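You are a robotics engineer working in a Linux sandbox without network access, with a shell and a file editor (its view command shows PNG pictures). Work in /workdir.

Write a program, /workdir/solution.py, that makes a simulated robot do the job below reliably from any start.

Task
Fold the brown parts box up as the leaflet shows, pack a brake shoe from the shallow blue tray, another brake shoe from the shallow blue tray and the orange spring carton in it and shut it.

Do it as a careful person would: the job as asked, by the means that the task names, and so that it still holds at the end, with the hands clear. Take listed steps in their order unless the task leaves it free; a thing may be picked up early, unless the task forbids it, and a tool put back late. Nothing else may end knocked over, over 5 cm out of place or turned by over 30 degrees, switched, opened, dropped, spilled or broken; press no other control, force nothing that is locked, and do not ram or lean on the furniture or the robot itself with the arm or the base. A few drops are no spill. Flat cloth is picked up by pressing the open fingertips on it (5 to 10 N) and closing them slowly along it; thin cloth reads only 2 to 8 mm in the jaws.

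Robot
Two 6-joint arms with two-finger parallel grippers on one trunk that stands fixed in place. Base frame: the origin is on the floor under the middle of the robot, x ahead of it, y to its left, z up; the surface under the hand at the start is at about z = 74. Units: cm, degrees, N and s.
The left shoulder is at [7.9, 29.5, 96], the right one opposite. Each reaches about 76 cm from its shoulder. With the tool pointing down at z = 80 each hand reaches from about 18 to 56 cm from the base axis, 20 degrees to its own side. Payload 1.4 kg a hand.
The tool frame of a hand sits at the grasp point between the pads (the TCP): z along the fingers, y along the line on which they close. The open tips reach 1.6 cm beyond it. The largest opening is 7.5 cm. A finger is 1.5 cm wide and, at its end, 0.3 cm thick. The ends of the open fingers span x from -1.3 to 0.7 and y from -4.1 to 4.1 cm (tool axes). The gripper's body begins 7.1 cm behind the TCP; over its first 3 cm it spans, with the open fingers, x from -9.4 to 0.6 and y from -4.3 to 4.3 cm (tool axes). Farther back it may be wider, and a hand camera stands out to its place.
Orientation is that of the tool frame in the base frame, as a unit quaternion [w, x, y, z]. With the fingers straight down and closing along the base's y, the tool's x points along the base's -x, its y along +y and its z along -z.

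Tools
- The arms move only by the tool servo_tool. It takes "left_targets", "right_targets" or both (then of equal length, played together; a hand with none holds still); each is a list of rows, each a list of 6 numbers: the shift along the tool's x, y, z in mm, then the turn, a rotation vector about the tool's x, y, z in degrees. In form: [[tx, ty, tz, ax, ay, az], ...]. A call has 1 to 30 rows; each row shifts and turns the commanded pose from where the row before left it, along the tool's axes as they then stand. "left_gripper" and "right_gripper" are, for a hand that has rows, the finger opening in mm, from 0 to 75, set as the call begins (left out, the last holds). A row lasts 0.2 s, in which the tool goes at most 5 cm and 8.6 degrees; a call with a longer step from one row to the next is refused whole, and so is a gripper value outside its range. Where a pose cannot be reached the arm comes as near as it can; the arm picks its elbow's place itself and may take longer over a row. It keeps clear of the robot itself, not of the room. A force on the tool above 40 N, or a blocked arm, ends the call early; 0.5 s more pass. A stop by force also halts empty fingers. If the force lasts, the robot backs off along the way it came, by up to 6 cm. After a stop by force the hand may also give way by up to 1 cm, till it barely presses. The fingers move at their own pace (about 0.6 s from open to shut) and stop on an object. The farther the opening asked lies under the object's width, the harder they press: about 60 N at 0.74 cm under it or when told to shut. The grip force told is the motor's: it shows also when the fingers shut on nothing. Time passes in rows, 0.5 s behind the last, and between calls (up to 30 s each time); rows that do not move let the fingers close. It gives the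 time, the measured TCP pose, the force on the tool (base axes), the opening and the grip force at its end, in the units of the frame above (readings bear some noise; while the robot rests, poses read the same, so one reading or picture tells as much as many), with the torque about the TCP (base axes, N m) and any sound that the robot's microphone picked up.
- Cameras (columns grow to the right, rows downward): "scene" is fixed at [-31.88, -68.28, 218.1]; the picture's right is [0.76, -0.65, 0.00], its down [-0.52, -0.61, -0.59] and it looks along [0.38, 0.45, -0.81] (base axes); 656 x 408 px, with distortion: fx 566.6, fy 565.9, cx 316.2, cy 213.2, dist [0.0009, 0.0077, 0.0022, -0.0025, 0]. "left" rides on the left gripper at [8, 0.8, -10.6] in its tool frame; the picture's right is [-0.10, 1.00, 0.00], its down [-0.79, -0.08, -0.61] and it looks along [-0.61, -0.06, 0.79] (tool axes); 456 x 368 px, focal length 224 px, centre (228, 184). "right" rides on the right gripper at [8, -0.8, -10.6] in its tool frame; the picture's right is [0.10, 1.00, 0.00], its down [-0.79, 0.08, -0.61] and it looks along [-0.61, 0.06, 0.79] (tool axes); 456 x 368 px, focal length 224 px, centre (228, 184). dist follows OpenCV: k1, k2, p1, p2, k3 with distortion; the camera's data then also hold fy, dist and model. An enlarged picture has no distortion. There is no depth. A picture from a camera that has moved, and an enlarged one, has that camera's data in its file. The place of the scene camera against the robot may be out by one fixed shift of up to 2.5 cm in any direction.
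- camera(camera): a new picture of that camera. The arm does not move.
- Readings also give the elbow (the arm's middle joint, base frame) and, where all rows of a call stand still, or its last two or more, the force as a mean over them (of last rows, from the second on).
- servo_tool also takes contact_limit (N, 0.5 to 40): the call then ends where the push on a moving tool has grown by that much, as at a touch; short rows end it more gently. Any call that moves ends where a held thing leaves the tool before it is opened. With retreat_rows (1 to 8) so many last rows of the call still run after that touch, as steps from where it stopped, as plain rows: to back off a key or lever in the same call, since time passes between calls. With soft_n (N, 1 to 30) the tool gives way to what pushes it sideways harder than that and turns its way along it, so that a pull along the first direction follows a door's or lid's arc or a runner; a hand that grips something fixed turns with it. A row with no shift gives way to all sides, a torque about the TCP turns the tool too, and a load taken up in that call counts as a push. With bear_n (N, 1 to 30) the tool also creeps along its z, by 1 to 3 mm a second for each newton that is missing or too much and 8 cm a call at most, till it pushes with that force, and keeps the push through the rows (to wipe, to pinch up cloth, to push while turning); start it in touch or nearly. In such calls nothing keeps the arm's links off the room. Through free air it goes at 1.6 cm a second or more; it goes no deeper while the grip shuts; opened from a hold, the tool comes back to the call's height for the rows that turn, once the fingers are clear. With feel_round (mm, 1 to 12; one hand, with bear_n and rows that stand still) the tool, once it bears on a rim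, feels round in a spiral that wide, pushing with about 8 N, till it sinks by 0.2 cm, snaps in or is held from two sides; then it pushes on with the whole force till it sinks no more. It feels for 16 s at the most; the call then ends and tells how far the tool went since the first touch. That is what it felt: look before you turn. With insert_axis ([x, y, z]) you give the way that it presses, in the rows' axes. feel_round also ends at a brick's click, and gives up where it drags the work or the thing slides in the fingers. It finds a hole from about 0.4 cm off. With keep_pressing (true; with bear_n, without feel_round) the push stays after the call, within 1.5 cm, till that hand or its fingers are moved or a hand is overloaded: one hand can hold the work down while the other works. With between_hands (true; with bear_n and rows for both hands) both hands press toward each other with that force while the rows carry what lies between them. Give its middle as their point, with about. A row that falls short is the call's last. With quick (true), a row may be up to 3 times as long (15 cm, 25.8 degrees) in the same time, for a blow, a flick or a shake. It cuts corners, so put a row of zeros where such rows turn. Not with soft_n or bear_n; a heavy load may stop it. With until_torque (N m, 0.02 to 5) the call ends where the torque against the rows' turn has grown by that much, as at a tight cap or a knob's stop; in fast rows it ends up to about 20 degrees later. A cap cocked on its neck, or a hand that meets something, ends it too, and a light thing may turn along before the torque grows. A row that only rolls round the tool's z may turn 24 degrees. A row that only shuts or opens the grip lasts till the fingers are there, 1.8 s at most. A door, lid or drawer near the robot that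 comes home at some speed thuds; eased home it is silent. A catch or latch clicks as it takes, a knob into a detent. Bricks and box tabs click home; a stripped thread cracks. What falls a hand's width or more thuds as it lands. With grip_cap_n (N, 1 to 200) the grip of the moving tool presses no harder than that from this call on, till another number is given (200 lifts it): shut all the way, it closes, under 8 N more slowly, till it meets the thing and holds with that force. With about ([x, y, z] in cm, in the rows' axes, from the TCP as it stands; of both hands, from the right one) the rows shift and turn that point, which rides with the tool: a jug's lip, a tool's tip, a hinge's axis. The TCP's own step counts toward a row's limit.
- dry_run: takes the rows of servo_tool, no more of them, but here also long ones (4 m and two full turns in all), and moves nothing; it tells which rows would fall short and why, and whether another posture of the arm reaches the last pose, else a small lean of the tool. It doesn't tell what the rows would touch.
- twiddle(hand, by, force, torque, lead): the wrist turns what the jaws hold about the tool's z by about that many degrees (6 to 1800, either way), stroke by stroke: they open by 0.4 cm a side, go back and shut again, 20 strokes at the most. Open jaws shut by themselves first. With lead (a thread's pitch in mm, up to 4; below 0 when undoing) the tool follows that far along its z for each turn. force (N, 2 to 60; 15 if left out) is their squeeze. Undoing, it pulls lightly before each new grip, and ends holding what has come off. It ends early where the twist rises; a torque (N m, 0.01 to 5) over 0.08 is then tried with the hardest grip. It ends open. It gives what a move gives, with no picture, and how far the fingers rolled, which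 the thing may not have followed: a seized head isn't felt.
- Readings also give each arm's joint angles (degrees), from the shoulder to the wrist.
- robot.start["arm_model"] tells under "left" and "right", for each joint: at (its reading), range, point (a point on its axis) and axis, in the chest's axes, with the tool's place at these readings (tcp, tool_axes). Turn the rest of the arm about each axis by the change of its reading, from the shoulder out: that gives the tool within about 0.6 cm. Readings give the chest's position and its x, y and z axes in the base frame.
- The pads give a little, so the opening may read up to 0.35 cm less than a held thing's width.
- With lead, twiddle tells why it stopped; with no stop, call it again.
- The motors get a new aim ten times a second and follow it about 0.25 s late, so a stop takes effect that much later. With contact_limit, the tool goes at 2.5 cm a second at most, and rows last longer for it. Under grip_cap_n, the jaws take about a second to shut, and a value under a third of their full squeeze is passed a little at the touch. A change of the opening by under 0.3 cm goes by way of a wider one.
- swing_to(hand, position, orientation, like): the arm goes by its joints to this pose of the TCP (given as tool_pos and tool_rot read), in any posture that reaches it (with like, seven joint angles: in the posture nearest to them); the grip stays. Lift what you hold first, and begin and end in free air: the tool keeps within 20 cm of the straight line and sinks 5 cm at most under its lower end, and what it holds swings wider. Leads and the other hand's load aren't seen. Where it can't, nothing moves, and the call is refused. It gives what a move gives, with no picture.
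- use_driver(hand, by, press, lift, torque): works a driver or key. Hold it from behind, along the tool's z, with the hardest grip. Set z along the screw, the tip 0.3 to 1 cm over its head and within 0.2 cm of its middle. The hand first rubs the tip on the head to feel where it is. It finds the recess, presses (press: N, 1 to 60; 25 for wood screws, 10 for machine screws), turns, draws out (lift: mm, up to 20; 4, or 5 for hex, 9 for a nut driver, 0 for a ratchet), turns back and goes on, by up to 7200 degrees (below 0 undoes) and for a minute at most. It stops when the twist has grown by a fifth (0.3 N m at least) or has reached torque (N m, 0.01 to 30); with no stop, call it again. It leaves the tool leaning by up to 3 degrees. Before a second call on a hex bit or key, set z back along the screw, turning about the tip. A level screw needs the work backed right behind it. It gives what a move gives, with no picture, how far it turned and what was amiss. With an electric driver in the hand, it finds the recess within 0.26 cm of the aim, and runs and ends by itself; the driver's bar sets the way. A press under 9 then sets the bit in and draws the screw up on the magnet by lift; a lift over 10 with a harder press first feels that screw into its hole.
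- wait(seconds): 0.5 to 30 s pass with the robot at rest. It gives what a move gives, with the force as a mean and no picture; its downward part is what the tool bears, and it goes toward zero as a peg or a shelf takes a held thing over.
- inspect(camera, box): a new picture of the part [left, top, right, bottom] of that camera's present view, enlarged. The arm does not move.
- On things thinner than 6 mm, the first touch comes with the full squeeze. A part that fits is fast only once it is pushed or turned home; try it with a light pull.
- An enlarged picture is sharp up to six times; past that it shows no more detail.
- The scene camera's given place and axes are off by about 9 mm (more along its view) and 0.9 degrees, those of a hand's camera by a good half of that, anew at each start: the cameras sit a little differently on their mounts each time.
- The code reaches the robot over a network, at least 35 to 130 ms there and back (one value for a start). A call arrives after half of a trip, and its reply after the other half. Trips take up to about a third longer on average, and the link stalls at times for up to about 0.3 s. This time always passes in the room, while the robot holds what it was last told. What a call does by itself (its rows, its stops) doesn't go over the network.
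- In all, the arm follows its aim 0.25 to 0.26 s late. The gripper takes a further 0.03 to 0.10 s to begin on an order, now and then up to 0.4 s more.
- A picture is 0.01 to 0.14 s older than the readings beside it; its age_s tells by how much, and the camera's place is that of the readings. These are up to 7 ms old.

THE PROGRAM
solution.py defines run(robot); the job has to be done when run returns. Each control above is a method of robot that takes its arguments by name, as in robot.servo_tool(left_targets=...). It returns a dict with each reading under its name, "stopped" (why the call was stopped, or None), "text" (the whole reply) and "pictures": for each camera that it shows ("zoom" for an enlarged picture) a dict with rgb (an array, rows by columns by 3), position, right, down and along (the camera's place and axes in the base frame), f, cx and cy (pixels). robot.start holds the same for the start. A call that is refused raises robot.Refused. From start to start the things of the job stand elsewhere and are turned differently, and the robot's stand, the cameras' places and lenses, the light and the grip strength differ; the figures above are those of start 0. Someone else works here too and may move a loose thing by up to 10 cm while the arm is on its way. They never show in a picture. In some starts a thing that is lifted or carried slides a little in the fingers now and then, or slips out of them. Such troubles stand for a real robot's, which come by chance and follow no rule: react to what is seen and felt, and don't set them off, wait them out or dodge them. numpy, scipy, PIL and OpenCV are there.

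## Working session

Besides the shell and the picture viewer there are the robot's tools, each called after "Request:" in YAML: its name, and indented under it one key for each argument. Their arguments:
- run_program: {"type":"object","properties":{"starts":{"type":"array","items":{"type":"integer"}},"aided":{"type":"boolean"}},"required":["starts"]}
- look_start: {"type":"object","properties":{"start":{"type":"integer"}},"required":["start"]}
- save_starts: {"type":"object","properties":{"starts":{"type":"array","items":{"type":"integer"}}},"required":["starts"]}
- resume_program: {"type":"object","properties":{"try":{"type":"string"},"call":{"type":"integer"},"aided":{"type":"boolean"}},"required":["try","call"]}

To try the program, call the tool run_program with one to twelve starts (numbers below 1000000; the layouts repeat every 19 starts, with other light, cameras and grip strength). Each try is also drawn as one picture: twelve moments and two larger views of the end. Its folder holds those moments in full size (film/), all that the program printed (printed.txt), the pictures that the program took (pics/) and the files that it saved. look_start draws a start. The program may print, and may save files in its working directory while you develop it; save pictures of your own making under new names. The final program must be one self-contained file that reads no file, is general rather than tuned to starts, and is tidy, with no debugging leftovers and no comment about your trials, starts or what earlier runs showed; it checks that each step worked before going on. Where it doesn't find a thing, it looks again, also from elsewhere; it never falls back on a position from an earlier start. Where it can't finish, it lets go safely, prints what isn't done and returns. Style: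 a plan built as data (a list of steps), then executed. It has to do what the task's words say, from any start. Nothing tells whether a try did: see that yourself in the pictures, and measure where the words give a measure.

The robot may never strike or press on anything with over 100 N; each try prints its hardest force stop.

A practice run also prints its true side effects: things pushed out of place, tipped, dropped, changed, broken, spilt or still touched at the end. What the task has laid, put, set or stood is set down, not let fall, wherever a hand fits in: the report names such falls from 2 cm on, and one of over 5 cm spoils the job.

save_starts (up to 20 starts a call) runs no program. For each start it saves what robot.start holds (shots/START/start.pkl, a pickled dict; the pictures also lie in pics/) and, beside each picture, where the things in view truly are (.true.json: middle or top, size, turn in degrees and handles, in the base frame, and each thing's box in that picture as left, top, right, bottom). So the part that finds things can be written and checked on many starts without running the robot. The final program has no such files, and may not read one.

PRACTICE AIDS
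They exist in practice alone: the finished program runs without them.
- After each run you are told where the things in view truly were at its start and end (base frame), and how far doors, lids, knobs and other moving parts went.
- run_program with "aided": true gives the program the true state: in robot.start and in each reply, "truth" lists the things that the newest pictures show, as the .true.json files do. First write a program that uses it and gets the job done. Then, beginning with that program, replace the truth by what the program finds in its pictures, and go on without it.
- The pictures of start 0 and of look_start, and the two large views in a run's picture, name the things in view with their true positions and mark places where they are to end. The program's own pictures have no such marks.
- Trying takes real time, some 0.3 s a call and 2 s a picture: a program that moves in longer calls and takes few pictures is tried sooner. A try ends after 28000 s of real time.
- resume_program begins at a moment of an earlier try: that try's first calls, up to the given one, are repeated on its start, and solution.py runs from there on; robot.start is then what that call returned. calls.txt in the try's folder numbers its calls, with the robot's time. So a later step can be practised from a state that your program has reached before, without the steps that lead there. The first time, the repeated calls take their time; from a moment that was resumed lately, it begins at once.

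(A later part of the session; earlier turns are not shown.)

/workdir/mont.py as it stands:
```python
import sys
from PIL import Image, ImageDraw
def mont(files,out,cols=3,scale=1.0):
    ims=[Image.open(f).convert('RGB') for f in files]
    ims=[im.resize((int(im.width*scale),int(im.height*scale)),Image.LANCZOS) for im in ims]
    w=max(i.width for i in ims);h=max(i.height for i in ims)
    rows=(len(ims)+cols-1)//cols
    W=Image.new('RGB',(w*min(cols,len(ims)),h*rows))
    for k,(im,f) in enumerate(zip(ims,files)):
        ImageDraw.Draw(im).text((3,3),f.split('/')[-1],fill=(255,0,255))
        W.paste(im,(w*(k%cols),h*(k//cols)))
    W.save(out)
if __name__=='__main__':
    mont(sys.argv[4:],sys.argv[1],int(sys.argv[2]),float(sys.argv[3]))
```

```bash
cd /workdir && ls && cat mk.sh last.sh && wc -l src/* exp/*
```

```text
__pycache__
exp
last.sh
mk.sh
mont.py
pics
runs
shots
solution.py
src
start0
v
#!/bin/bash
cat "$@" > solution.py; python3 -m py_compile solution.py
#!/bin/bash
R=$(ls -dt runs/* | head -1); echo $R; grep -v '^ *$' $R/printed.txt | cut -c1-${1:-220};  python3 mont.py v/a.png 3 1 $(ls $R/pics/*.png | tail -n +4 | tail -12) 2>/dev/null
   35 src/blank.py
   58 src/cal0.py
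   95 src/kin.py
   79 src/rob0.py
   25 exp/e1.py
   10 exp/e10.py
   27 exp/e11.py
   26 exp/e12.py
   28 exp/e13.py
   30 exp/e14.py
   32 exp/e15.py
   18 exp/e16.py
   26 exp/e2.py
   29 exp/e3.py
   11 exp/e4.py
   25 exp/e5.py
   26 exp/e6.py
   24 exp/e7.py
   32 exp/e8.py
   38 exp/e9.py
   49 exp/fitm.py
   19 exp/fitm2.py
   20 exp/geo.py
   17 exp/handgrid.py
   27 exp/lay.py
   15 exp/lay2.py
    7 exp/mv.py
   59 exp/pnp.py
   30 exp/rect.py
   13 exp/stiff.py
   17 exp/t_ik.py
   23 exp/tips.py
  970 total
```

```bash
cd /workdir && cat src/kin.py src/blank.py src/rob0.py src/cal0.py
```

```text
import math
import numpy as np
import cv2
from scipy.spatial.transform import Rotation
from scipy import ndimage, optimize

UP = np.array([0.0, 0.0, 1.0])


def unit(v):
    v = np.asarray(v, float)
    return v / np.linalg.norm(v)


def rot(axis, degrees):
    return Rotation.from_rotvec(unit(axis) * math.radians(degrees)).as_matrix()


def rotvec(matrix):
    return Rotation.from_matrix(matrix).as_rotvec()


def from_rotvec(vector):
    return Rotation.from_rotvec(vector).as_matrix()


def from_quat(q):
    return Rotation.from_quat([q[1], q[2], q[3], q[0]]).as_matrix()


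def to_quat(matrix):
    x, y, z, w = Rotation.from_matrix(matrix).as_quat()
    return [w, x, y, z]


def axes_from(z, x):
    """Tool axes with the fingers along z and the camera side as near to x as can be."""
    z = unit(z)
    x = unit(np.asarray(x, float) - z * np.dot(x, z))
    return np.column_stack([x, np.cross(z, x), z])


LIMITS = np.array([[-148, 173], [-88, 118], [2, 175], [-88, 88], [2, 178], [-118, 118]], float)


def ik(side, p, R):
    """joint angles (deg) and margin; side +1 left, -1 right"""
    base = np.array([6.0, 30.0 * side, 96.0])
    W = p - 4.40 * R[:, 0] - 16.62 * R[:, 2] - base
    yaw = math.atan2(W[1], W[0])
    r = np.array([math.cos(yaw), math.sin(yaw), 0]); n = np.array([-r[1], r[0], 0])
    z = R[:, 2]
    pitch = math.atan2(z @ r, z[2]) % (2 * math.pi)
    a = r * math.sin(pitch) + UP * math.cos(pitch)
    b = r * math.cos(pitch) - UP * math.sin(pitch)
    out = math.asin(np.clip(z @ n, -1, 1))
    roll = math.atan2(R[:, 0] @ np.cross(z, b), R[:, 0] @ b)
    J = W - 7.41 * a
    h, v = J @ r - 2.0, J[2]
    d = math.hypot(h, v)
    L1, L2, off = 26.4, 25.224, math.atan2(6, 24.5)
    c = (d * d - L1 * L1 - L2 * L2) / (2 * L1 * L2)
    e = math.acos(np.clip(c, -1, 1))
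    q1 = math.atan2(h, v) - math.atan2(L2 * math.sin(e), L1 + L2 * math.cos(e))
    q2 = e + off
    q3 = pitch - q1 - q2
    q = np.degrees([-side * yaw, q1, q2, q3, math.pi / 2 + side * out, -side * roll])
    margin = min((q - LIMITS[:, 0]).min(), (LIMITS[:, 1] - q).min(), (L1 + L2 - d) * 5)
    return q, margin


def chain(side, q):
    """Tool pose, joint points, joint axes and gravity torques (N m) at the joint angles q."""
    yaw, q1, q2, q3, out, roll = np.radians([-side * q[0], q[1], q[2], q[3], side * (q[4] - 90), -side * q[5]])
    r = np.array([math.cos(yaw), math.sin(yaw), 0]); n = np.array([-r[1], r[0], 0])
    lean = lambda t: r * math.sin(t) + UP * math.cos(t)
    base = np.array([6.0, 30.0 * side, 96.0])
    shoulder = base + 2.0 * r
    elbow = shoulder + 26.4 * lean(q1)
    wrist = elbow + 25.224 * lean(q1 + q2 - math.atan2(6, 24.5))
    a, b = lean(q1 + q2 + q3), lean(q1 + q2 + q3 + math.pi / 2)
    W = wrist + 7.41 * a
    z = a * math.cos(out) + n * math.sin(out)
    c = np.cross(z, b)
    x = b * math.cos(roll) + c * math.sin(roll)
    R = np.column_stack([x, np.cross(z, x), z])
    points = np.array([base, shoulder, elbow, wrist, W, W])
    axes = np.array([-side * UP, n, n, n, -side * b, -side * z])
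    lumps = [(1, 1.15, (shoulder + elbow) / 2), (2, 0.69, elbow + 0.73 * (wrist - elbow)), (3, 0.46, wrist + 6 * a - 4 * b),
             (4, 0.37, W), (5, 0.95, W + 7 * z + 0.5 * x)]
    torque = np.zeros(6)
    for last, mass, at in lumps:
        arm = at - points[:last + 1]
        torque[:last + 1] += 0.0981 * mass * (arm[:, 0] * axes[:last + 1, 1] - arm[:, 1] * axes[:last + 1, 0])
    return W + 4.40 * x + 16.62 * z, R, points, axes, torque


def mirrored(points):
    return [(-u, v) for u, v in points[::-1]]


def symmetric(points):
    return points + mirrored(points)


SIDE = [(9.65, -8.83), (14.75, -8.83), (14.75, 8.83), (9.65, 8.83)]
FRONT_EAR = [(9.97, -8.83), (9.97, -14.74), (13.55, -14.74), (14.55, -12.78), (14.55, -8.83)]
BACK_EAR = [(14.55, 8.83), (14.55, 12.63), (13.55, 14.6), (9.97, 14.6), (9.97, 8.83)]
WING = [(9.25, 14.88), (10.08, 15.05), (10.93, 15.63), (11.78, 16.56), (12.63, 17.88),
        (13.48, 19.58), (13.48, 29.2), (9.25, 30.85)]
SLOT = [(3.48, -8.72), (7.13, -8.72), (7.13, -8.25), (3.48, -8.25)]
# name: (parent, a point of the crease, the crease's axis, outline in the flat blank)
PANELS = {
    'base': (None, None, None, symmetric([(9.65, -9.15), (9.65, 9.15)])),
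    'right side': ('base', (9.65, 0), (0, -1), SIDE),
    'left side': ('base', (-9.65, 0), (0, 1), mirrored(SIDE)),
    'right front ear': ('right side', (0, -8.83), (-1, 0), FRONT_EAR),
    'left front ear': ('left side', (0, -8.83), (-1, 0), mirrored(FRONT_EAR)),
    'right back ear': ('right side', (0, 8.83), (1, 0), BACK_EAR),
    'left back ear': ('left side', (0, 8.83), (1, 0), mirrored(BACK_EAR)),
    'front wall': ('base', (0, -9.15), (-1, 0), symmetric([(9.8, -14.26), (9.8, -9.65), (9.65, -9.15)])),
    'wall top': ('front wall', (0, -14.26), (-1, 0), symmetric([(9.35, -14.93), (9.35, -14.26)])),
    'inner wall': ('wall top', (0, -14.93), (-1, 0), symmetric(
        [(3.55, -19.77), (3.75, -20.07), (6.85, -20.07), (7.05, -19.77), (9.05, -19.77), (9.35, -14.93)])),
    'back wall': ('base', (0, 9.15), (1, 0), symmetric([(9.65, 9.15), (9.65, 14.26)])),
    'lid': ('back wall', (0, 14.26), (1, 0), symmetric([(9.25, 14.26), (9.25, 31.58)])),
    'right lid wing': ('lid', (9.25, 0), (0, -1), WING),
    'left lid wing': ('lid', (-9.25, 0), (0, 1), mirrored(WING)),
    'lid flap': ('lid', (0, 31.58), (1, 0), symmetric([(8.7, 31.58), (7.55, 35.8)])),
}

import pickle
class Rig:
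    def __init__(self, robot):
        self.robot = robot
        self.last = robot.start
        self.cmd = {h: self.pose(h) for h in ('left', 'right')}
        self.log = []; self.moves = []
    def pose(self, h):
        return np.array(self.last[h + '_tool_pos'], float), from_quat(self.last[h + '_tool_rot'])
    def rows(self, h, poses):
        p, R = self.cmd[h]
        out = []
        for q, S in poses:
            out.append([*(R.T @ (q - p) * 10), *np.degrees(rotvec(R.T @ S))])
            p, R = q, S
        self.cmd[h] = (p, R)
        return [[float(x) for x in r] for r in out]
    def go(self, left=None, right=None, step=3.0, turn=7.0, lg=None, rg=None, quiet=False, **kw):
        goal = {h: g for h, g in (('left', left), ('right', right)) if g is not None}
        goal = {h: (g if isinstance(g, list) else [g]) for h, g in goal.items()}
        path = {h: [] for h in goal}
        cur = {h: self.cmd[h] for h in goal}
        for k in range(max(len(g) for g in goal.values())):
            nxt = {h: g[min(k, len(g) - 1)] for h, g in goal.items()}
            nxt = {h: (np.asarray(p, float), cur[h][1] if R is None else R) for h, (p, R) in nxt.items()}
            n = max(1, *[math.ceil(max(np.linalg.norm(nxt[h][0] - cur[h][0]) / step, np.degrees(np.linalg.norm(rotvec(cur[h][1].T @ nxt[h][1]))) / turn)) for h in goal])
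            for h in goal:
                w = rotvec(cur[h][1].T @ nxt[h][1])
                path[h] += [(cur[h][0] + (nxt[h][0] - cur[h][0]) * (i + 1) / n, cur[h][1] @ from_rotvec(w * (i + 1) / n)) for i in range(n)]
            cur = nxt
        for h in goal:
            m = min((ik(1 if h == 'left' else -1, p, R) for p, R in path[h]), key=lambda t: t[1])
            if m[1] < 0: print('   IK margin', h, np.round(m[0]), m[1])
        N = len(next(iter(path.values())))
        for s in range(0, N, 30):
            args = {h + '_targets': self.rows(h, path[h][s:s + 30]) for h in goal}
            if lg is not None: args['left_gripper'] = lg
            if rg is not None: args['right_gripper'] = rg
            self.last = r = self.robot.servo_tool(**args, **kw)
            self.moves.append(dict(cmd=dict(self.cmd), hands=list(goal), read={k: v for k, v in r.items() if k not in ('pictures',)}))
            short = [k + ': ' + v for k, v in r.items() if 'out of reach' in k]
            if r['stopped'] or short:
                print('   STOP', r['stopped'], short)
                for h in goal: self.cmd[h] = self.pose(h)
                if short or r["stopped"]: self.pic('scene'); self.save(); raise SystemExit
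                break
        if not quiet:
            for h in goal:
                p, R = self.pose(h)
                print('t=%.1f' % r['time'], h, 'cmd', np.round(self.cmd[h][0], 2), 'err', np.round(p - self.cmd[h][0], 2), np.round(np.degrees(rotvec(R @ self.cmd[h][1].T)), 1), 'F', r[h + '_wrist_force'], 'open', r[h+'_opening'], {k:v for k,v in r.items() if k not in KNOWN and not k.startswith(('left_','right_','chest','left joints','right joints'))} or '')
            self.state()
        return r
    def things(self):
        return {t['name'].replace('brown parts box ', ''): t for t in self.last.get('truth') or []}
    def state(self):
        T = self.things()
        b = T.get('brown parts box')
        if b: print('        box', b['centre'], b['yaw'], b['tilt'], {k: t['now'] for k, t in T.items() if abs(t.get('now', 0)) > 0.5})
    def frame(self):
        T = self.things()
        b = T['brown parts box']
        yaw = b['yaw']
        if 'left side' in T and 'right side' in T:
            d = np.array(T['right side']['pivot']) - T['left side']['pivot']; yaw = math.degrees(math.atan2(d[1], d[0]))
        self.o = np.array([*b['centre'][:2], 74.0]); self.B = rot(UP, yaw)
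    def W(self, u, v, w):
        return self.o + self.B @ np.array([u, v, w], float)
    def tip(self, uvw, z, x, at=(0, 0, 1.6)):
        R = self.B @ axes_from(z, x)
        return (self.W(*uvw) - R @ np.array(at, float), R)
    def pic(self, cam, tag='', box=None):
        r = self.robot.camera(camera=cam) if box is None else self.robot.inspect(camera=cam, box=box)
        self.log.append(dict(tag=tag, cam=cam, pic=list(r['pictures'].values())[0], truth=r.get('truth'), read={k: v for k, v in self.last.items() if k not in ('pictures', 'truth')}, cmd=dict(self.cmd)))
        return r
    def save(self):
        pickle.dump(self.log, open('log.pkl', 'wb')); pickle.dump(self.moves, open('moves.pkl', 'wb')); print(' ' * 3000)
DOWN = axes_from([0, 0, -1], [-1, 0, 0])
KNOWN=('stopped','time','text','truth','pictures')

CAL={7:[[-0.06,0.39,-0.3,-1.37,0.91,0.25,-0.39,-0.21,0.15,-0.03,0.1],[0.61,-0.12,-0.07,0.44,1.94,-1.21,0.26,0.48,-0.28,-0.03,-0.1]],
8:[[0.5,0.08,0.15,-0.27,2.23,0.83,0.29,-0.19,0.02,0,0],[-0.86,0.11,-0.03,2.62,-2.36,-0.44,0.96,0.02,-0.26,-0.04,0.06]],
12:[[-0.5,-0.13,0.65,-2.25,-1.17,1.52,-0.43,0.32,0.22,0,-0.16],[0.19,0.09,-0.21,0,-0.19,0.19,0.07,-0.05,0.1,0.1,0.03]],
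1:[[0.23,-0.32,0.44,-2.53,2.14,1.33,-0.64,-0.2,0.08,0,-0.05],[0.02,-0.06,-0.36,-0.47,-0.49,1.23,-0.2,-0.18,-0.2,0,0.14]]}
SIDEOF={'left':1,'right':-1}
KJ=np.array([1.4,1.4,1.4,0.175,0.175,0.175])
def truepose(c,s,p,R,F=None):
    q=ik(s,p,R)[0]; _,_,P,A,tau=chain(s,q)
    if F is not None: tau=tau-np.cross(A,p+1.6*R[:,2]-P)@F/100
    p,R=chain(s,q+c[:6]+tau*[0,.05,.01,.32,.59,0]+np.tanh(tau/.1)*[0,.05,.28,.14,.05,.31])[:2]
    B=from_rotvec(np.radians([-0.03,-1.07,-0.2]))
    p=P[0]+B@(p-P[0])+c[6:9]+[-0.07,0,-0.17]; R=B@R
    return p+R[:,:2]@c[9:11],R
class Rig2(Rig):
    def setup(self,n):
        self.cal=dict(zip(('left','right'),np.array(CAL[n]))); self.frame()
    def T(self,h,uvw,z,x,at=(0,0,1.6),F=None):
        p,R=self.tip(uvw,z,x,at); s=SIDEOF[h]
        F=None if F is None else self.B@np.array(F,float)
        a,S=p.copy(),R.copy()
        for i in range(4):
            b,U=truepose(self.cal[h],s,a,S,F); a=a+p-b; S=R@U.T@S
        if F is not None:
            q=ik(s,a,S)[0]; _,_,P,A,_=chain(s,q)
            a,S=chain(s,q+np.cross(A,a+S@np.array(at)-P)@F/100/KJ)[:2]
        return a,S
    def where(self,h,at=(0,0,1.6)):
        p,R=truepose(self.cal[h],SIDEOF[h],*self.pose(h))
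        return np.round(self.B.T@(p+R@np.array(at)-self.o),2)
    def mv(self,h,uvw,z,x,at=(0,0,1.6),F=None,**kw):
        pts=uvw if np.ndim(uvw)==2 else [uvw]
        r=self.go(**{h:[self.T(h,u,z,x,at,F) for u in pts]},quiet=True,**kw)
        self.show(h,pts[-1],at)
    def show(self,h,uvw,at):
        r=self.last; T=self.things(); b=T.get('brown parts box',{})
        print(len(self.moves),h[0],np.round(uvw,1),'is',self.where(h,at),'F',r[h+'_wrist_force'],b.get('centre'),b.get('yaw'),b.get('tilt'),{k: t['now'] for k, t in T.items() if abs(t.get('now', 0)) > 0.5},{k:v for k,v in r.items() if k not in KNOWN and not k.startswith(('left_','right_','chest','left joints','right joints'))} or '')
def sd(a): return math.sin(math.radians(a))
def cd(a): return math.cos(math.radians(a))
np.set_printoptions(suppress=True)
def seq(self,h,pts,z,x,at=(0,0,1.6),**kw):
    """pts: (uvw,F,n[,z]) straight pieces of n rows"""
    out=[]; prev=getattr(self,'prev',{}).get(h)
    for p in pts:
        cur=(np.array(p[0],float),np.array(p[1] or [0,0,0],float),np.array(p[3] if len(p)>3 else z,float))
        if prev is None: prev=cur
        for i in range(p[2]):
            t=(i+1)/p[2]; m=[a+(b-a)*t for a,b in zip(prev,cur)]
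            out.append(self.T(h,m[0],m[2],x,at,m[1]))
        prev=cur
    self.prev={**getattr(self,'prev',{}),h:prev}
    self.go(**{h:out},quiet=True,step=4.9,turn=8.5,**kw); self.show(h,pts[-1][0],at)
Rig2.seq=seq
_mv=Rig2.mv
def mv2(self,h,uvw,z,x,at=(0,0,1.6),F=None,**kw):
    _mv(self,h,uvw,z,x,at,F,**kw)
    self.prev={**getattr(self,'prev',{}),h:(np.array(uvw[-1] if np.ndim(uvw)==2 else uvw,float),np.array(F or [0,0,0],float),np.array(z,float))}
Rig2.mv=mv2
```

```bash
cd /workdir && cat exp/e15.py exp/e16.py; ls start0 start0/pics shots/0 shots/0/pics
```

```text
def ang(g,name): return g.things().get(name,{}).get('now')
def ratchet(g,h,name,hinge,d,x,L,n,P=22,inset=1.4):
    hinge=np.array(hinge,float); d=np.array(d,float)
    Z=lambda t: -d*sd(t)-UP*cd(t)
    sy=np.sign(axes_from(Z(0),x)[:,1]@d)
    AT=lambda o:(-0.15,sy*o/2,1.6)
    G=h[0]+'g'; o=L+inset+0.5; t0=-2.5
    piv=hinge+d*inset+UP*0.25
    for k in range(n):
        o=7.0; t0=-2.5 if ang(g,name)<5 else -1
        g.mv(h,piv+UP*1.0,Z(t0),x,AT(o),**{G:o*10})
        g.seq(h,[(piv,[0,0,-3],2),(piv,[0,0,-13],3)],Z(t0),x,AT(o))
        g.seq(h,[(piv,[0,0,-13],2)],Z(t0),x,AT(o),grip_cap_n=8,**{G:0})
        out=[]
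        for t,cap in ((2,8),(9,14),(16,17),(23,19),(30,21)):
            o=g.last[h+'_opening']
            if o<5.3 and (ang(g,name) or 0)<20: break
            g.seq(h,[(piv,list(-P*UP-d*max(0,P*math.tan(math.radians(t))-8)),3,Z(t))],Z(t),x,AT(o),grip_cap_n=cap,**{G:0})
            o=g.last[h+'_opening']
            out.append((t,ang(g,name),o,g.last[h+'_grip_force']))
        g.pic(h)
        g.seq(h,[(piv,[0,0,-P],4,Z(max(t-18,0)))],Z(t),x,AT(o)); out.append(ang(g,name))
        g.seq(h,[(piv,[0,0,-4],3,Z(max(t-18,0))),(piv+UP*1.0,None,2,Z(0))],Z(t),x,AT(7),**{G:70})
        print(out,'->',ang(g,name)); g.frame()
def run(robot):
    g=Rig2(robot); g.setup(12); Rig2.show=lambda *a:0
    g.go(left=([40,18,84],rot(UP,80)@DOWN),right=([30,-20,96],DOWN),lg=75,rg=75,quiet=True)
    g.pic('scene')
    ratchet(g,'left','right side',[9.65,0,0],[-1,0,0],[0,-1,0],5.1,7)
    for k in range(3):
        g.last=robot.wait(seconds=20); print(ang(g,'right side'))
    g.save()
def run(robot):
    g=Rig2(robot); g.last=robot.wait(seconds=0.5); g.setup(12)
    zl=[0,0,-1]
    g.mv('left',[12,0,9],zl,[0,-1,0],grip_cap_n=200,lg=50)
    g.mv('left',[16,4,9],zl,[-1,0,0])
    zr=[0,0.8,-1]; xr=[0,-1,0]
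    g.mv('right',[-1,-6,6],zr,xr,rg=60); g.pic('right')
    at=(0.5,0,1.6)
    g.mv('right',[-1,-6,1],zr,xr,at)
    g.seq('right',[([-1,-6,0.3],[0,0,-3],2),([-1,-6,0.3],[0,8,-20],4)],zr,xr,at)
    g.mv('left',[16,4,1],zl,[-1,0,0],at)
    for a in (90,110,130,150,175):
        P=lambda b:[9.65+3.8*cd(b)+0.15*sd(b),4,0.15+3.8*sd(b)-0.15*cd(b)]
        F=lambda b:[-6*sd(b),0,6*cd(b)]
        g.seq('left',[([14,4,1.5],None,2)]+[(P(b),F(b),2) for b in range(60,a+1,10)]+[(P(a),F(a),2)],zl,[-1,0,0],at)
        g.seq('left',[(P(b),None,1) for b in range(a,50,-15)]+[([15,4,2],None,2)],zl,[-1,0,0],at)
    g.pic('right')
    g.save()
shots/0:
pics
start.pkl

shots/0/pics:
000_left.json
000_left.png
000_left.true.json
000_right.json
000_right.png
000_right.true.json
000_scene.json
000_scene.png
000_scene.true.json

start0:
pics

start0/pics:
000_left.json
000_left.png
000_right.json
000_right.png
000_scene.json
000_scene.png
```

View /workdir/start0/pics/000_scene.png

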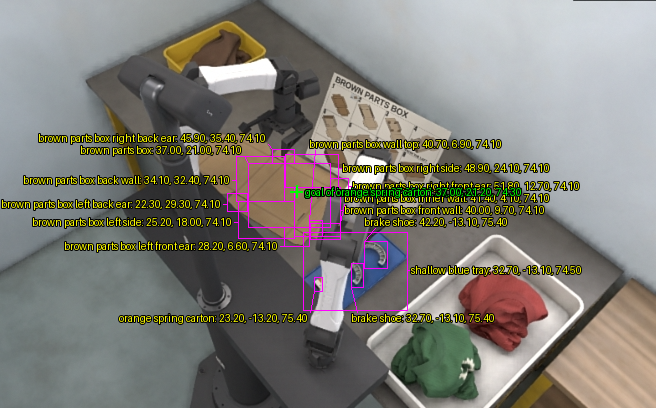

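```bash
cd /workdir && ls runs v pics; cat shots/0/pics/000_scene.true.json | python3 -c "
import json,sys
d=json.load(sys.stdin)
for t in (d if isinstance(d,list) else d.get('things',d)): print(t)
"; cat exp/pnp.py
```

```text
pics:

runs:
002_start10
003_start7
004_start7
005_start1
005_start12
005_start7
005_start8
006_start7
007_start7
008_start7
009_start7
010_start7
011_start12
012_start12
013_start12
014_start12
015_start12
016_start12
017_start12
018_start12
019_start12
020_start12

v:
a.png
b.png
{'name': 'brown parts box', 'centre': [37.0, 21.0, 74.1], 'size': [19.3, 18.3, 0.3], 'yaw': 15.0, 'tilt': 0, 'foot_top_z': [74.0, 74.3], 'box': [248, 163, 330, 227]}
{'name': 'brake shoe', 'centre': [42.2, -13.1, 75.4], 'size': [9.5, 5.0, 2.0], 'yaw': -86.0, 'tilt': 0, 'foot_top_z': [74.4, 76.4], 'box': [364, 241, 387, 268]}
{'name': 'brown parts box inside', 'top': [37.0, 21.2, 74.3], 'size': [16.6, 14.6], 'yaw': 15.0}
{'name': 'brake shoe', 'centre': [32.7, -13.1, 75.4], 'size': [9.5, 5.0, 2.0], 'yaw': -93.0, 'tilt': 0, 'foot_top_z': [74.4, 76.4], 'box': [351, 263, 363, 287]}
{'name': 'orange spring carton', 'centre': [23.2, -13.2, 75.4], 'size': [7.5, 4.0, 2.0], 'yaw': -93.0, 'tilt': 0, 'foot_top_z': [74.4, 76.4], 'box': [314, 277, 322, 291]}
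{'name': 'shallow blue tray', 'centre': [32.7, -13.1, 74.5], 'size': [15.0, 32.0, 1.0], 'yaw': -89.0, 'tilt': 0, 'foot_top_z': [74.0, 75.0], 'box': [303, 232, 407, 310]}
{'name': 'brown parts box left side', 'centre': [25.2, 18.0, 74.1], 'moves': 'turns', 'axis': [-0.25, 0.97, 0.0], 'pivot': [27.7, 18.6, 74.1], 'now': 0.0, 'shut_open': [90.0, 0.0], 'box': [238, 201, 294, 238]}
{'name': 'brown parts box back wall', 'centre': [34.1, 32.4, 74.1], 'moves': 'turns', 'axis': [0.97, 0.25, 0.0], 'pivot': [34.7, 29.9, 74.1], 'now': -0.0, 'shut_open': [90.0, 0.0], 'box': [236, 156, 284, 201]}
{'name': 'brown parts box left back ear', 'centre': [22.3, 29.3, 74.1], 'handles': [[22.7, 31.7, 74.1]], 'moves': 'turns', 'axis': [0.97, 0.25, 0.0], 'pivot': [22.9, 26.5, 74.1], 'now': 0.0, 'shut_open': [90.0, 0.0], 'box': [227, 193, 247, 211]}
{'name': 'brown parts box front wall', 'centre': [40.0, 9.7, 74.1], 'moves': 'turns', 'axis': [-0.97, -0.25, 0.0], 'pivot': [39.3, 12.2, 74.1], 'now': -0.0, 'shut_open': [90.0, 0.0], 'box': [294, 187, 340, 236]}
{'name': 'brown parts box left front ear', 'centre': [28.2, 6.6, 74.1], 'handles': [[29.7, 4.7, 74.1]], 'moves': 'turns', 'axis': [-0.97, -0.25, 0.0], 'pivot': [27.4, 9.4, 74.1], 'now': -0.0, 'shut_open': [90.0, 0.0], 'box': [284, 227, 309, 246]}
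{'name': 'brown parts box inner wall', 'centre': [41.4, 4.1, 74.1], 'handles': [[41.9, 2.5, 74.1]], 'moves': 'turns', 'axis': [-0.97, -0.25, 0.0], 'pivot': [40.8, 6.6, 74.1], 'now': -0.0, 'shut_open': [90.0, 0.0], 'box': [310, 223, 340, 239]}
{'name': 'brown parts box right side', 'centre': [48.9, 24.1, 74.1], 'moves': 'turns', 'axis': [0.25, -0.97, 0.0], 'pivot': [46.4, 23.5, 74.1], 'now': 0.0, 'shut_open': [90.0, 0.0], 'box': [285, 154, 338, 187]}
{'name': 'brown parts box wall top', 'centre': [40.7, 6.9, 74.1], 'moves': 'turns', 'axis': [-0.97, -0.25, 0.0], 'pivot': [40.6, 7.2, 74.1], 'now': -0.0, 'shut_open': [90.0, 0.0], 'box': [309, 220, 322, 236]}
{'name': 'brown parts box right back ear', 'centre': [45.9, 35.4, 74.1], 'handles': [[45.0, 37.4, 74.1]], 'moves': 'turns', 'axis': [0.97, 0.25, 0.0], 'pivot': [46.7, 32.7, 74.1], 'now': 0.0, 'shut_open': [90.0, 0.0], 'box': [272, 149, 294, 163]}
{'name': 'brown parts box right front ear', 'centre': [51.8, 12.7, 74.1], 'handles': [[52.0, 10.4, 74.1]], 'moves': 'turns', 'axis': [-0.97, -0.25, 0.0], 'pivot': [51.1, 15.6, 74.1], 'now': -0.0, 'shut_open': [90.0, 0.0], 'box': [330, 178, 348, 192]}
exec(open('src/kin.py').read()); exec(open('src/blank.py').read())
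import pickle,sys
S=40; O=np.array([30,35])
M=np.zeros((85*S,60*S),np.uint8)
for n,(a,b,c,pl) in PANELS.items(): cv2.fillPoly(M,[np.round((np.array(pl)+O)*S*16).astype(np.int32)],1,shift=4)
for pl in (SLOT,mirrored(SLOT)): cv2.fillPoly(M,[np.round((np.array(pl)+O)*S*16).astype(np.int32)],0,shift=4)
SDF=((cv2.distanceTransform(1-M,cv2.DIST_L2,0)-cv2.distanceTransform(M,cv2.DIST_L2,0))+0.5)/S
SDF=cv2.GaussianBlur(SDF,(0,0),1.0)
def sdf(p): return ndimage.map_coordinates(SDF,[(p[:,1]+O[1])*S,(p[:,0]+O[0])*S],order=1,mode='nearest')
def contour(rgb,block):
    f=cv2.GaussianBlur(rgb.astype(np.float32),(0,0),0.8); s=f.sum(2)+10
    ch=(f[...,0]-f[...,2])/s; hue=(f[...,1]-f[...,2])/(f[...,0]-f[...,2]+1e-3)
    cand=(ch>0.1)&(hue>0.3)&(hue<0.9)&(ch<0.33)
    c=np.median(ch[cand]); 
    m=((ch>c-0.07)&(hue>0.3)&(hue<0.9)&(ch<c+0.1)).astype(np.uint8)
    n,lab,st,_=cv2.connectedComponentsWithStats(cv2.morphologyEx(m,cv2.MORPH_OPEN,np.ones((3,3))))
    m=(lab==1+np.argmax(st[1:,4])).astype(np.float32)
    e=(m>0)&(cv2.erode(m,np.ones((3,3)))==0)&~block
    e[:4]=e[-4:]=0;e[:,:4]=e[:,-4:]=0
    y,x=np.nonzero(e); g=cv2.GaussianBlur(m,(0,0),1.5); n=-np.c_[cv2.Sobel(g,-1,1,0)[y,x],cv2.Sobel(g,-1,0,1)[y,x]]; n/=np.linalg.norm(n,axis=1)[:,None]+1e-9
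    t=np.arange(-3,3.01,0.25); P=np.c_[x,y][:,None]+n[:,None]*t[:,None]
    v=ndimage.map_coordinates(f[...,0],[P[...,1],P[...,0]],order=3); d=v[:,:-2]-v[:,2:]
    k=d.argmax(1); ok=(k>0)&(k<d.shape[1]-1)
    return (np.c_[x,y]+n*t[k+1][:,None])[ok]
def boxframe(L):
    A=[];B=[]
    T={t['name'][16:]:t for l in L for t in l['truth'] if 'pivot' in t}
    piv={'back wall':(0,9.15),'front wall':(0,-9.15),'inner wall':(0,-14.93),'wall top':(0,-14.26),'lid':(0,14.26),'lid flap':(0,31.58),'left side':(-9.65,0),'right side':(9.65,0),'left back ear':(-12.27,8.83),'right back ear':(12.27,8.83),'left front ear':(-12.27,-8.83),'right front ear':(12.27,-8.83)}
    A=np.array([complex(*piv[k]) for k in piv if k in T]);B=np.array([complex(*T[k]['pivot'][:2]) for k in piv if k in T])
    r=((B-B.mean())*np.conj(A-A.mean())).sum(); r/=abs(r); o=B.mean()-r*A.mean()
    return np.array([o.real,o.imag,74.0]),rot(UP,np.degrees(np.angle(r)))
def fit(pic,pts,o,B):
    C=np.c_[pic['right'],pic['down'],pic['along']]; C=Rotation.from_matrix(C).as_matrix(); c=pic['position']
    rays=np.c_[(pts+0.5-[pic['cx'],pic['cy']])/pic['f'],np.ones(len(pts))]
    piv=c+C[:,2]*13
    def pose(x):
        r=from_rotvec(x[:3]); return piv+r@(c-piv)+x[3:],r@C
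    def res(x):
        cc,CC=pose(x); cc=B.T@(cc-o); d=rays@(B.T@CC).T; t=(0.3-cc[2])/np.minimum(d[:,2],-0.05)
        return sdf(cc+d*t[:,None])/t*224
    x=np.zeros(6)
    for sc in (10,3,1,0.4):
        s=optimize.least_squares(lambda x:np.r_[res(x),x[:3]*sc*10,x[3:]*sc],x,loss='cauchy',f_scale=sc,x_scale=[.01]*3+[.3]*3,diff_step=None); x=s.x
    r=res(x); cov=np.linalg.inv(s.jac.T@s.jac)
    return pose(x),x,np.median(abs(r)),(abs(r)<1).mean(),np.sqrt(np.diag(cov))
if __name__=='__main__':
  for run in sys.argv[1:]:
    L=pickle.load(open(run+'/log.pkl','rb')); o,B=boxframe(L); out=[]
    for h in ('left','right'):
        LL=[l for l in L if l['cam']==h and not l['tag']]
        sd=np.std([l['pic']['rgb'].astype(np.float32)[...,0]-l['pic']['rgb'][...,2] for l in LL],0)
        block=ndimage.binary_dilation(ndimage.binary_opening((sd<4)&(np.mean([l['pic']['rgb'][...,0] for l in LL],0)<110),iterations=1),iterations=7)
        for l in LL:
            pts=contour(l['pic']['rgb'],block)
            (c,C),x,med,inl,sd=fit(l['pic'],pts,o,B)
            q=np.delete(l['read'][h+'_joint angles'],2)
            if run==sys.argv[1]: print(h[0],np.round(q),len(pts),np.round(np.degrees(x[:3]),1),np.round(x[3:],2),'%.2f %.2f'%(med,inl),np.round(sd[3:].max(),2))
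            out.append(dict(h=h,q=q,c=c,C=C,med=med,inl=inl,sd=sd,pic={k:v for k,v in l['pic'].items() if k!='rgb'},read=l['read'],cmd=l['cmd'][h]))
    pickle.dump(out,open(run+'/pnp.pkl','wb'))
```

```bash
cd /workdir && ls runs/020_start12 runs/020_start12/* | head -60; ls runs/002_start10/pics runs/003_start7/pics runs/004_start7/pics
```

```text
runs/020_start12/calls.txt
runs/020_start12/film.png
runs/020_start12/log.pkl
runs/020_start12/moves.pkl
runs/020_start12/printed.txt
runs/020_start12/solution.py

runs/020_start12:
calls.txt
film
film.png
log.pkl
moves.pkl
pics
printed.txt
solution.py

runs/020_start12/film:
00_0s.png
01_12s.png
02_30s.png
03_41s.png
04_59s.png
05_72s.png
06_93s.png
07_106s.png
08_126s.png
09_141s.png
10_166s.png
11_183s.png

runs/020_start12/pics:
106_right.json
106_right.png
124_right.json
124_right.png
runs/002_start10/pics:
000_left.json
000_left.png
000_right.json
000_right.png
000_scene.json
000_scene.png
001_zoom.json
001_zoom.png
002_zoom.json
002_zoom.png
003_zoom.json
003_zoom.png
004_zoom.json
004_zoom.png
005_zoom.json
005_zoom.png
006_zoom.json
006_zoom.png
007_zoom.json
007_zoom.png
008_zoom.json
008_zoom.png
009_zoom.json
009_zoom.png

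runs/003_start7/pics:
000_left.json
000_left.png
000_right.json
000_right.png
000_scene.json
000_scene.png
002_scene.json
002_scene.png
003_zoom.json
003_zoom.png
004_zoom.json
004_zoom.png
005_zoom.json
005_zoom.png
006_zoom.json
006_zoom.png
007_zoom.json
007_zoom.png
008_zoom.json
008_zoom.png
009_zoom.json
009_zoom.png
010_zoom.json
010_zoom.png
011_zoom.json
011_zoom.png
012_zoom.json
012_zoom.png
013_zoom.json
013_zoom.png
014_zoom.json
014_zoom.png
015_zoom.json
015_zoom.png
022_left.json
022_left.png
023_scene.json
023_scene.png
025_left.json
025_left.png
026_scene.json
026_scene.png
028_left.json
028_left.png
029_scene.json
029_scene.png
031_left.json
031_left.png
032_scene.json
032_scene.png
035_left.json
035_left.png
036_scene.json
036_scene.png
038_left.json
038_left.png
039_scene.json
039_scene.png
041_left.json
041_left.png
042_scene.json
042_scene.png
045_left.json
045_left.png
046_zoom.json
046_zoom.png

runs/004_start7/pics:
000_left.json
000_left.png
000_right.json
000_right.png
000_scene.json
000_scene.png
014_scene.json
014_scene.png
015_left.json
015_left.png
016_right.json
016_right.png
023_left.json
023_left.png
033_left.json
033_left.png
034_right.json
034_right.png
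041_left.json
041_left.png
```

```bash
cd /workdir && python3 -c "
from PIL import Image
import glob
for f in sorted(glob.glob('runs/002_start10/pics/*.png'))+glob.glob('runs/020_start12/film/1*')+['runs/020_start12/film.png']: print(f, Image.open(f).size)
"; python3 mont.py v/a.png 3 0.6 runs/002_start10/pics/00[1-9]_zoom.png
```

```text
runs/002_start10/pics/000_left.png (456, 368)
runs/002_start10/pics/000_right.png (456, 368)
runs/002_start10/pics/000_scene.png (656, 408)
runs/002_start10/pics/001_zoom.png (656, 412)
runs/002_start10/pics/002_zoom.png (656, 412)
runs/002_start10/pics/003_zoom.png (656, 412)
runs/002_start10/pics/004_zoom.png (656, 412)
runs/002_start10/pics/005_zoom.png (656, 412)
runs/002_start10/pics/006_zoom.png (656, 412)
runs/002_start10/pics/007_zoom.png (656, 412)
runs/002_start10/pics/008_zoom.png (656, 412)
runs/002_start10/pics/009_zoom.png (656, 412)
runs/020_start12/film/10_166s.png (640, 400)
runs/020_start12/film/11_183s.png (640, 400)
runs/020_start12/film.png (1280, 1000)
```

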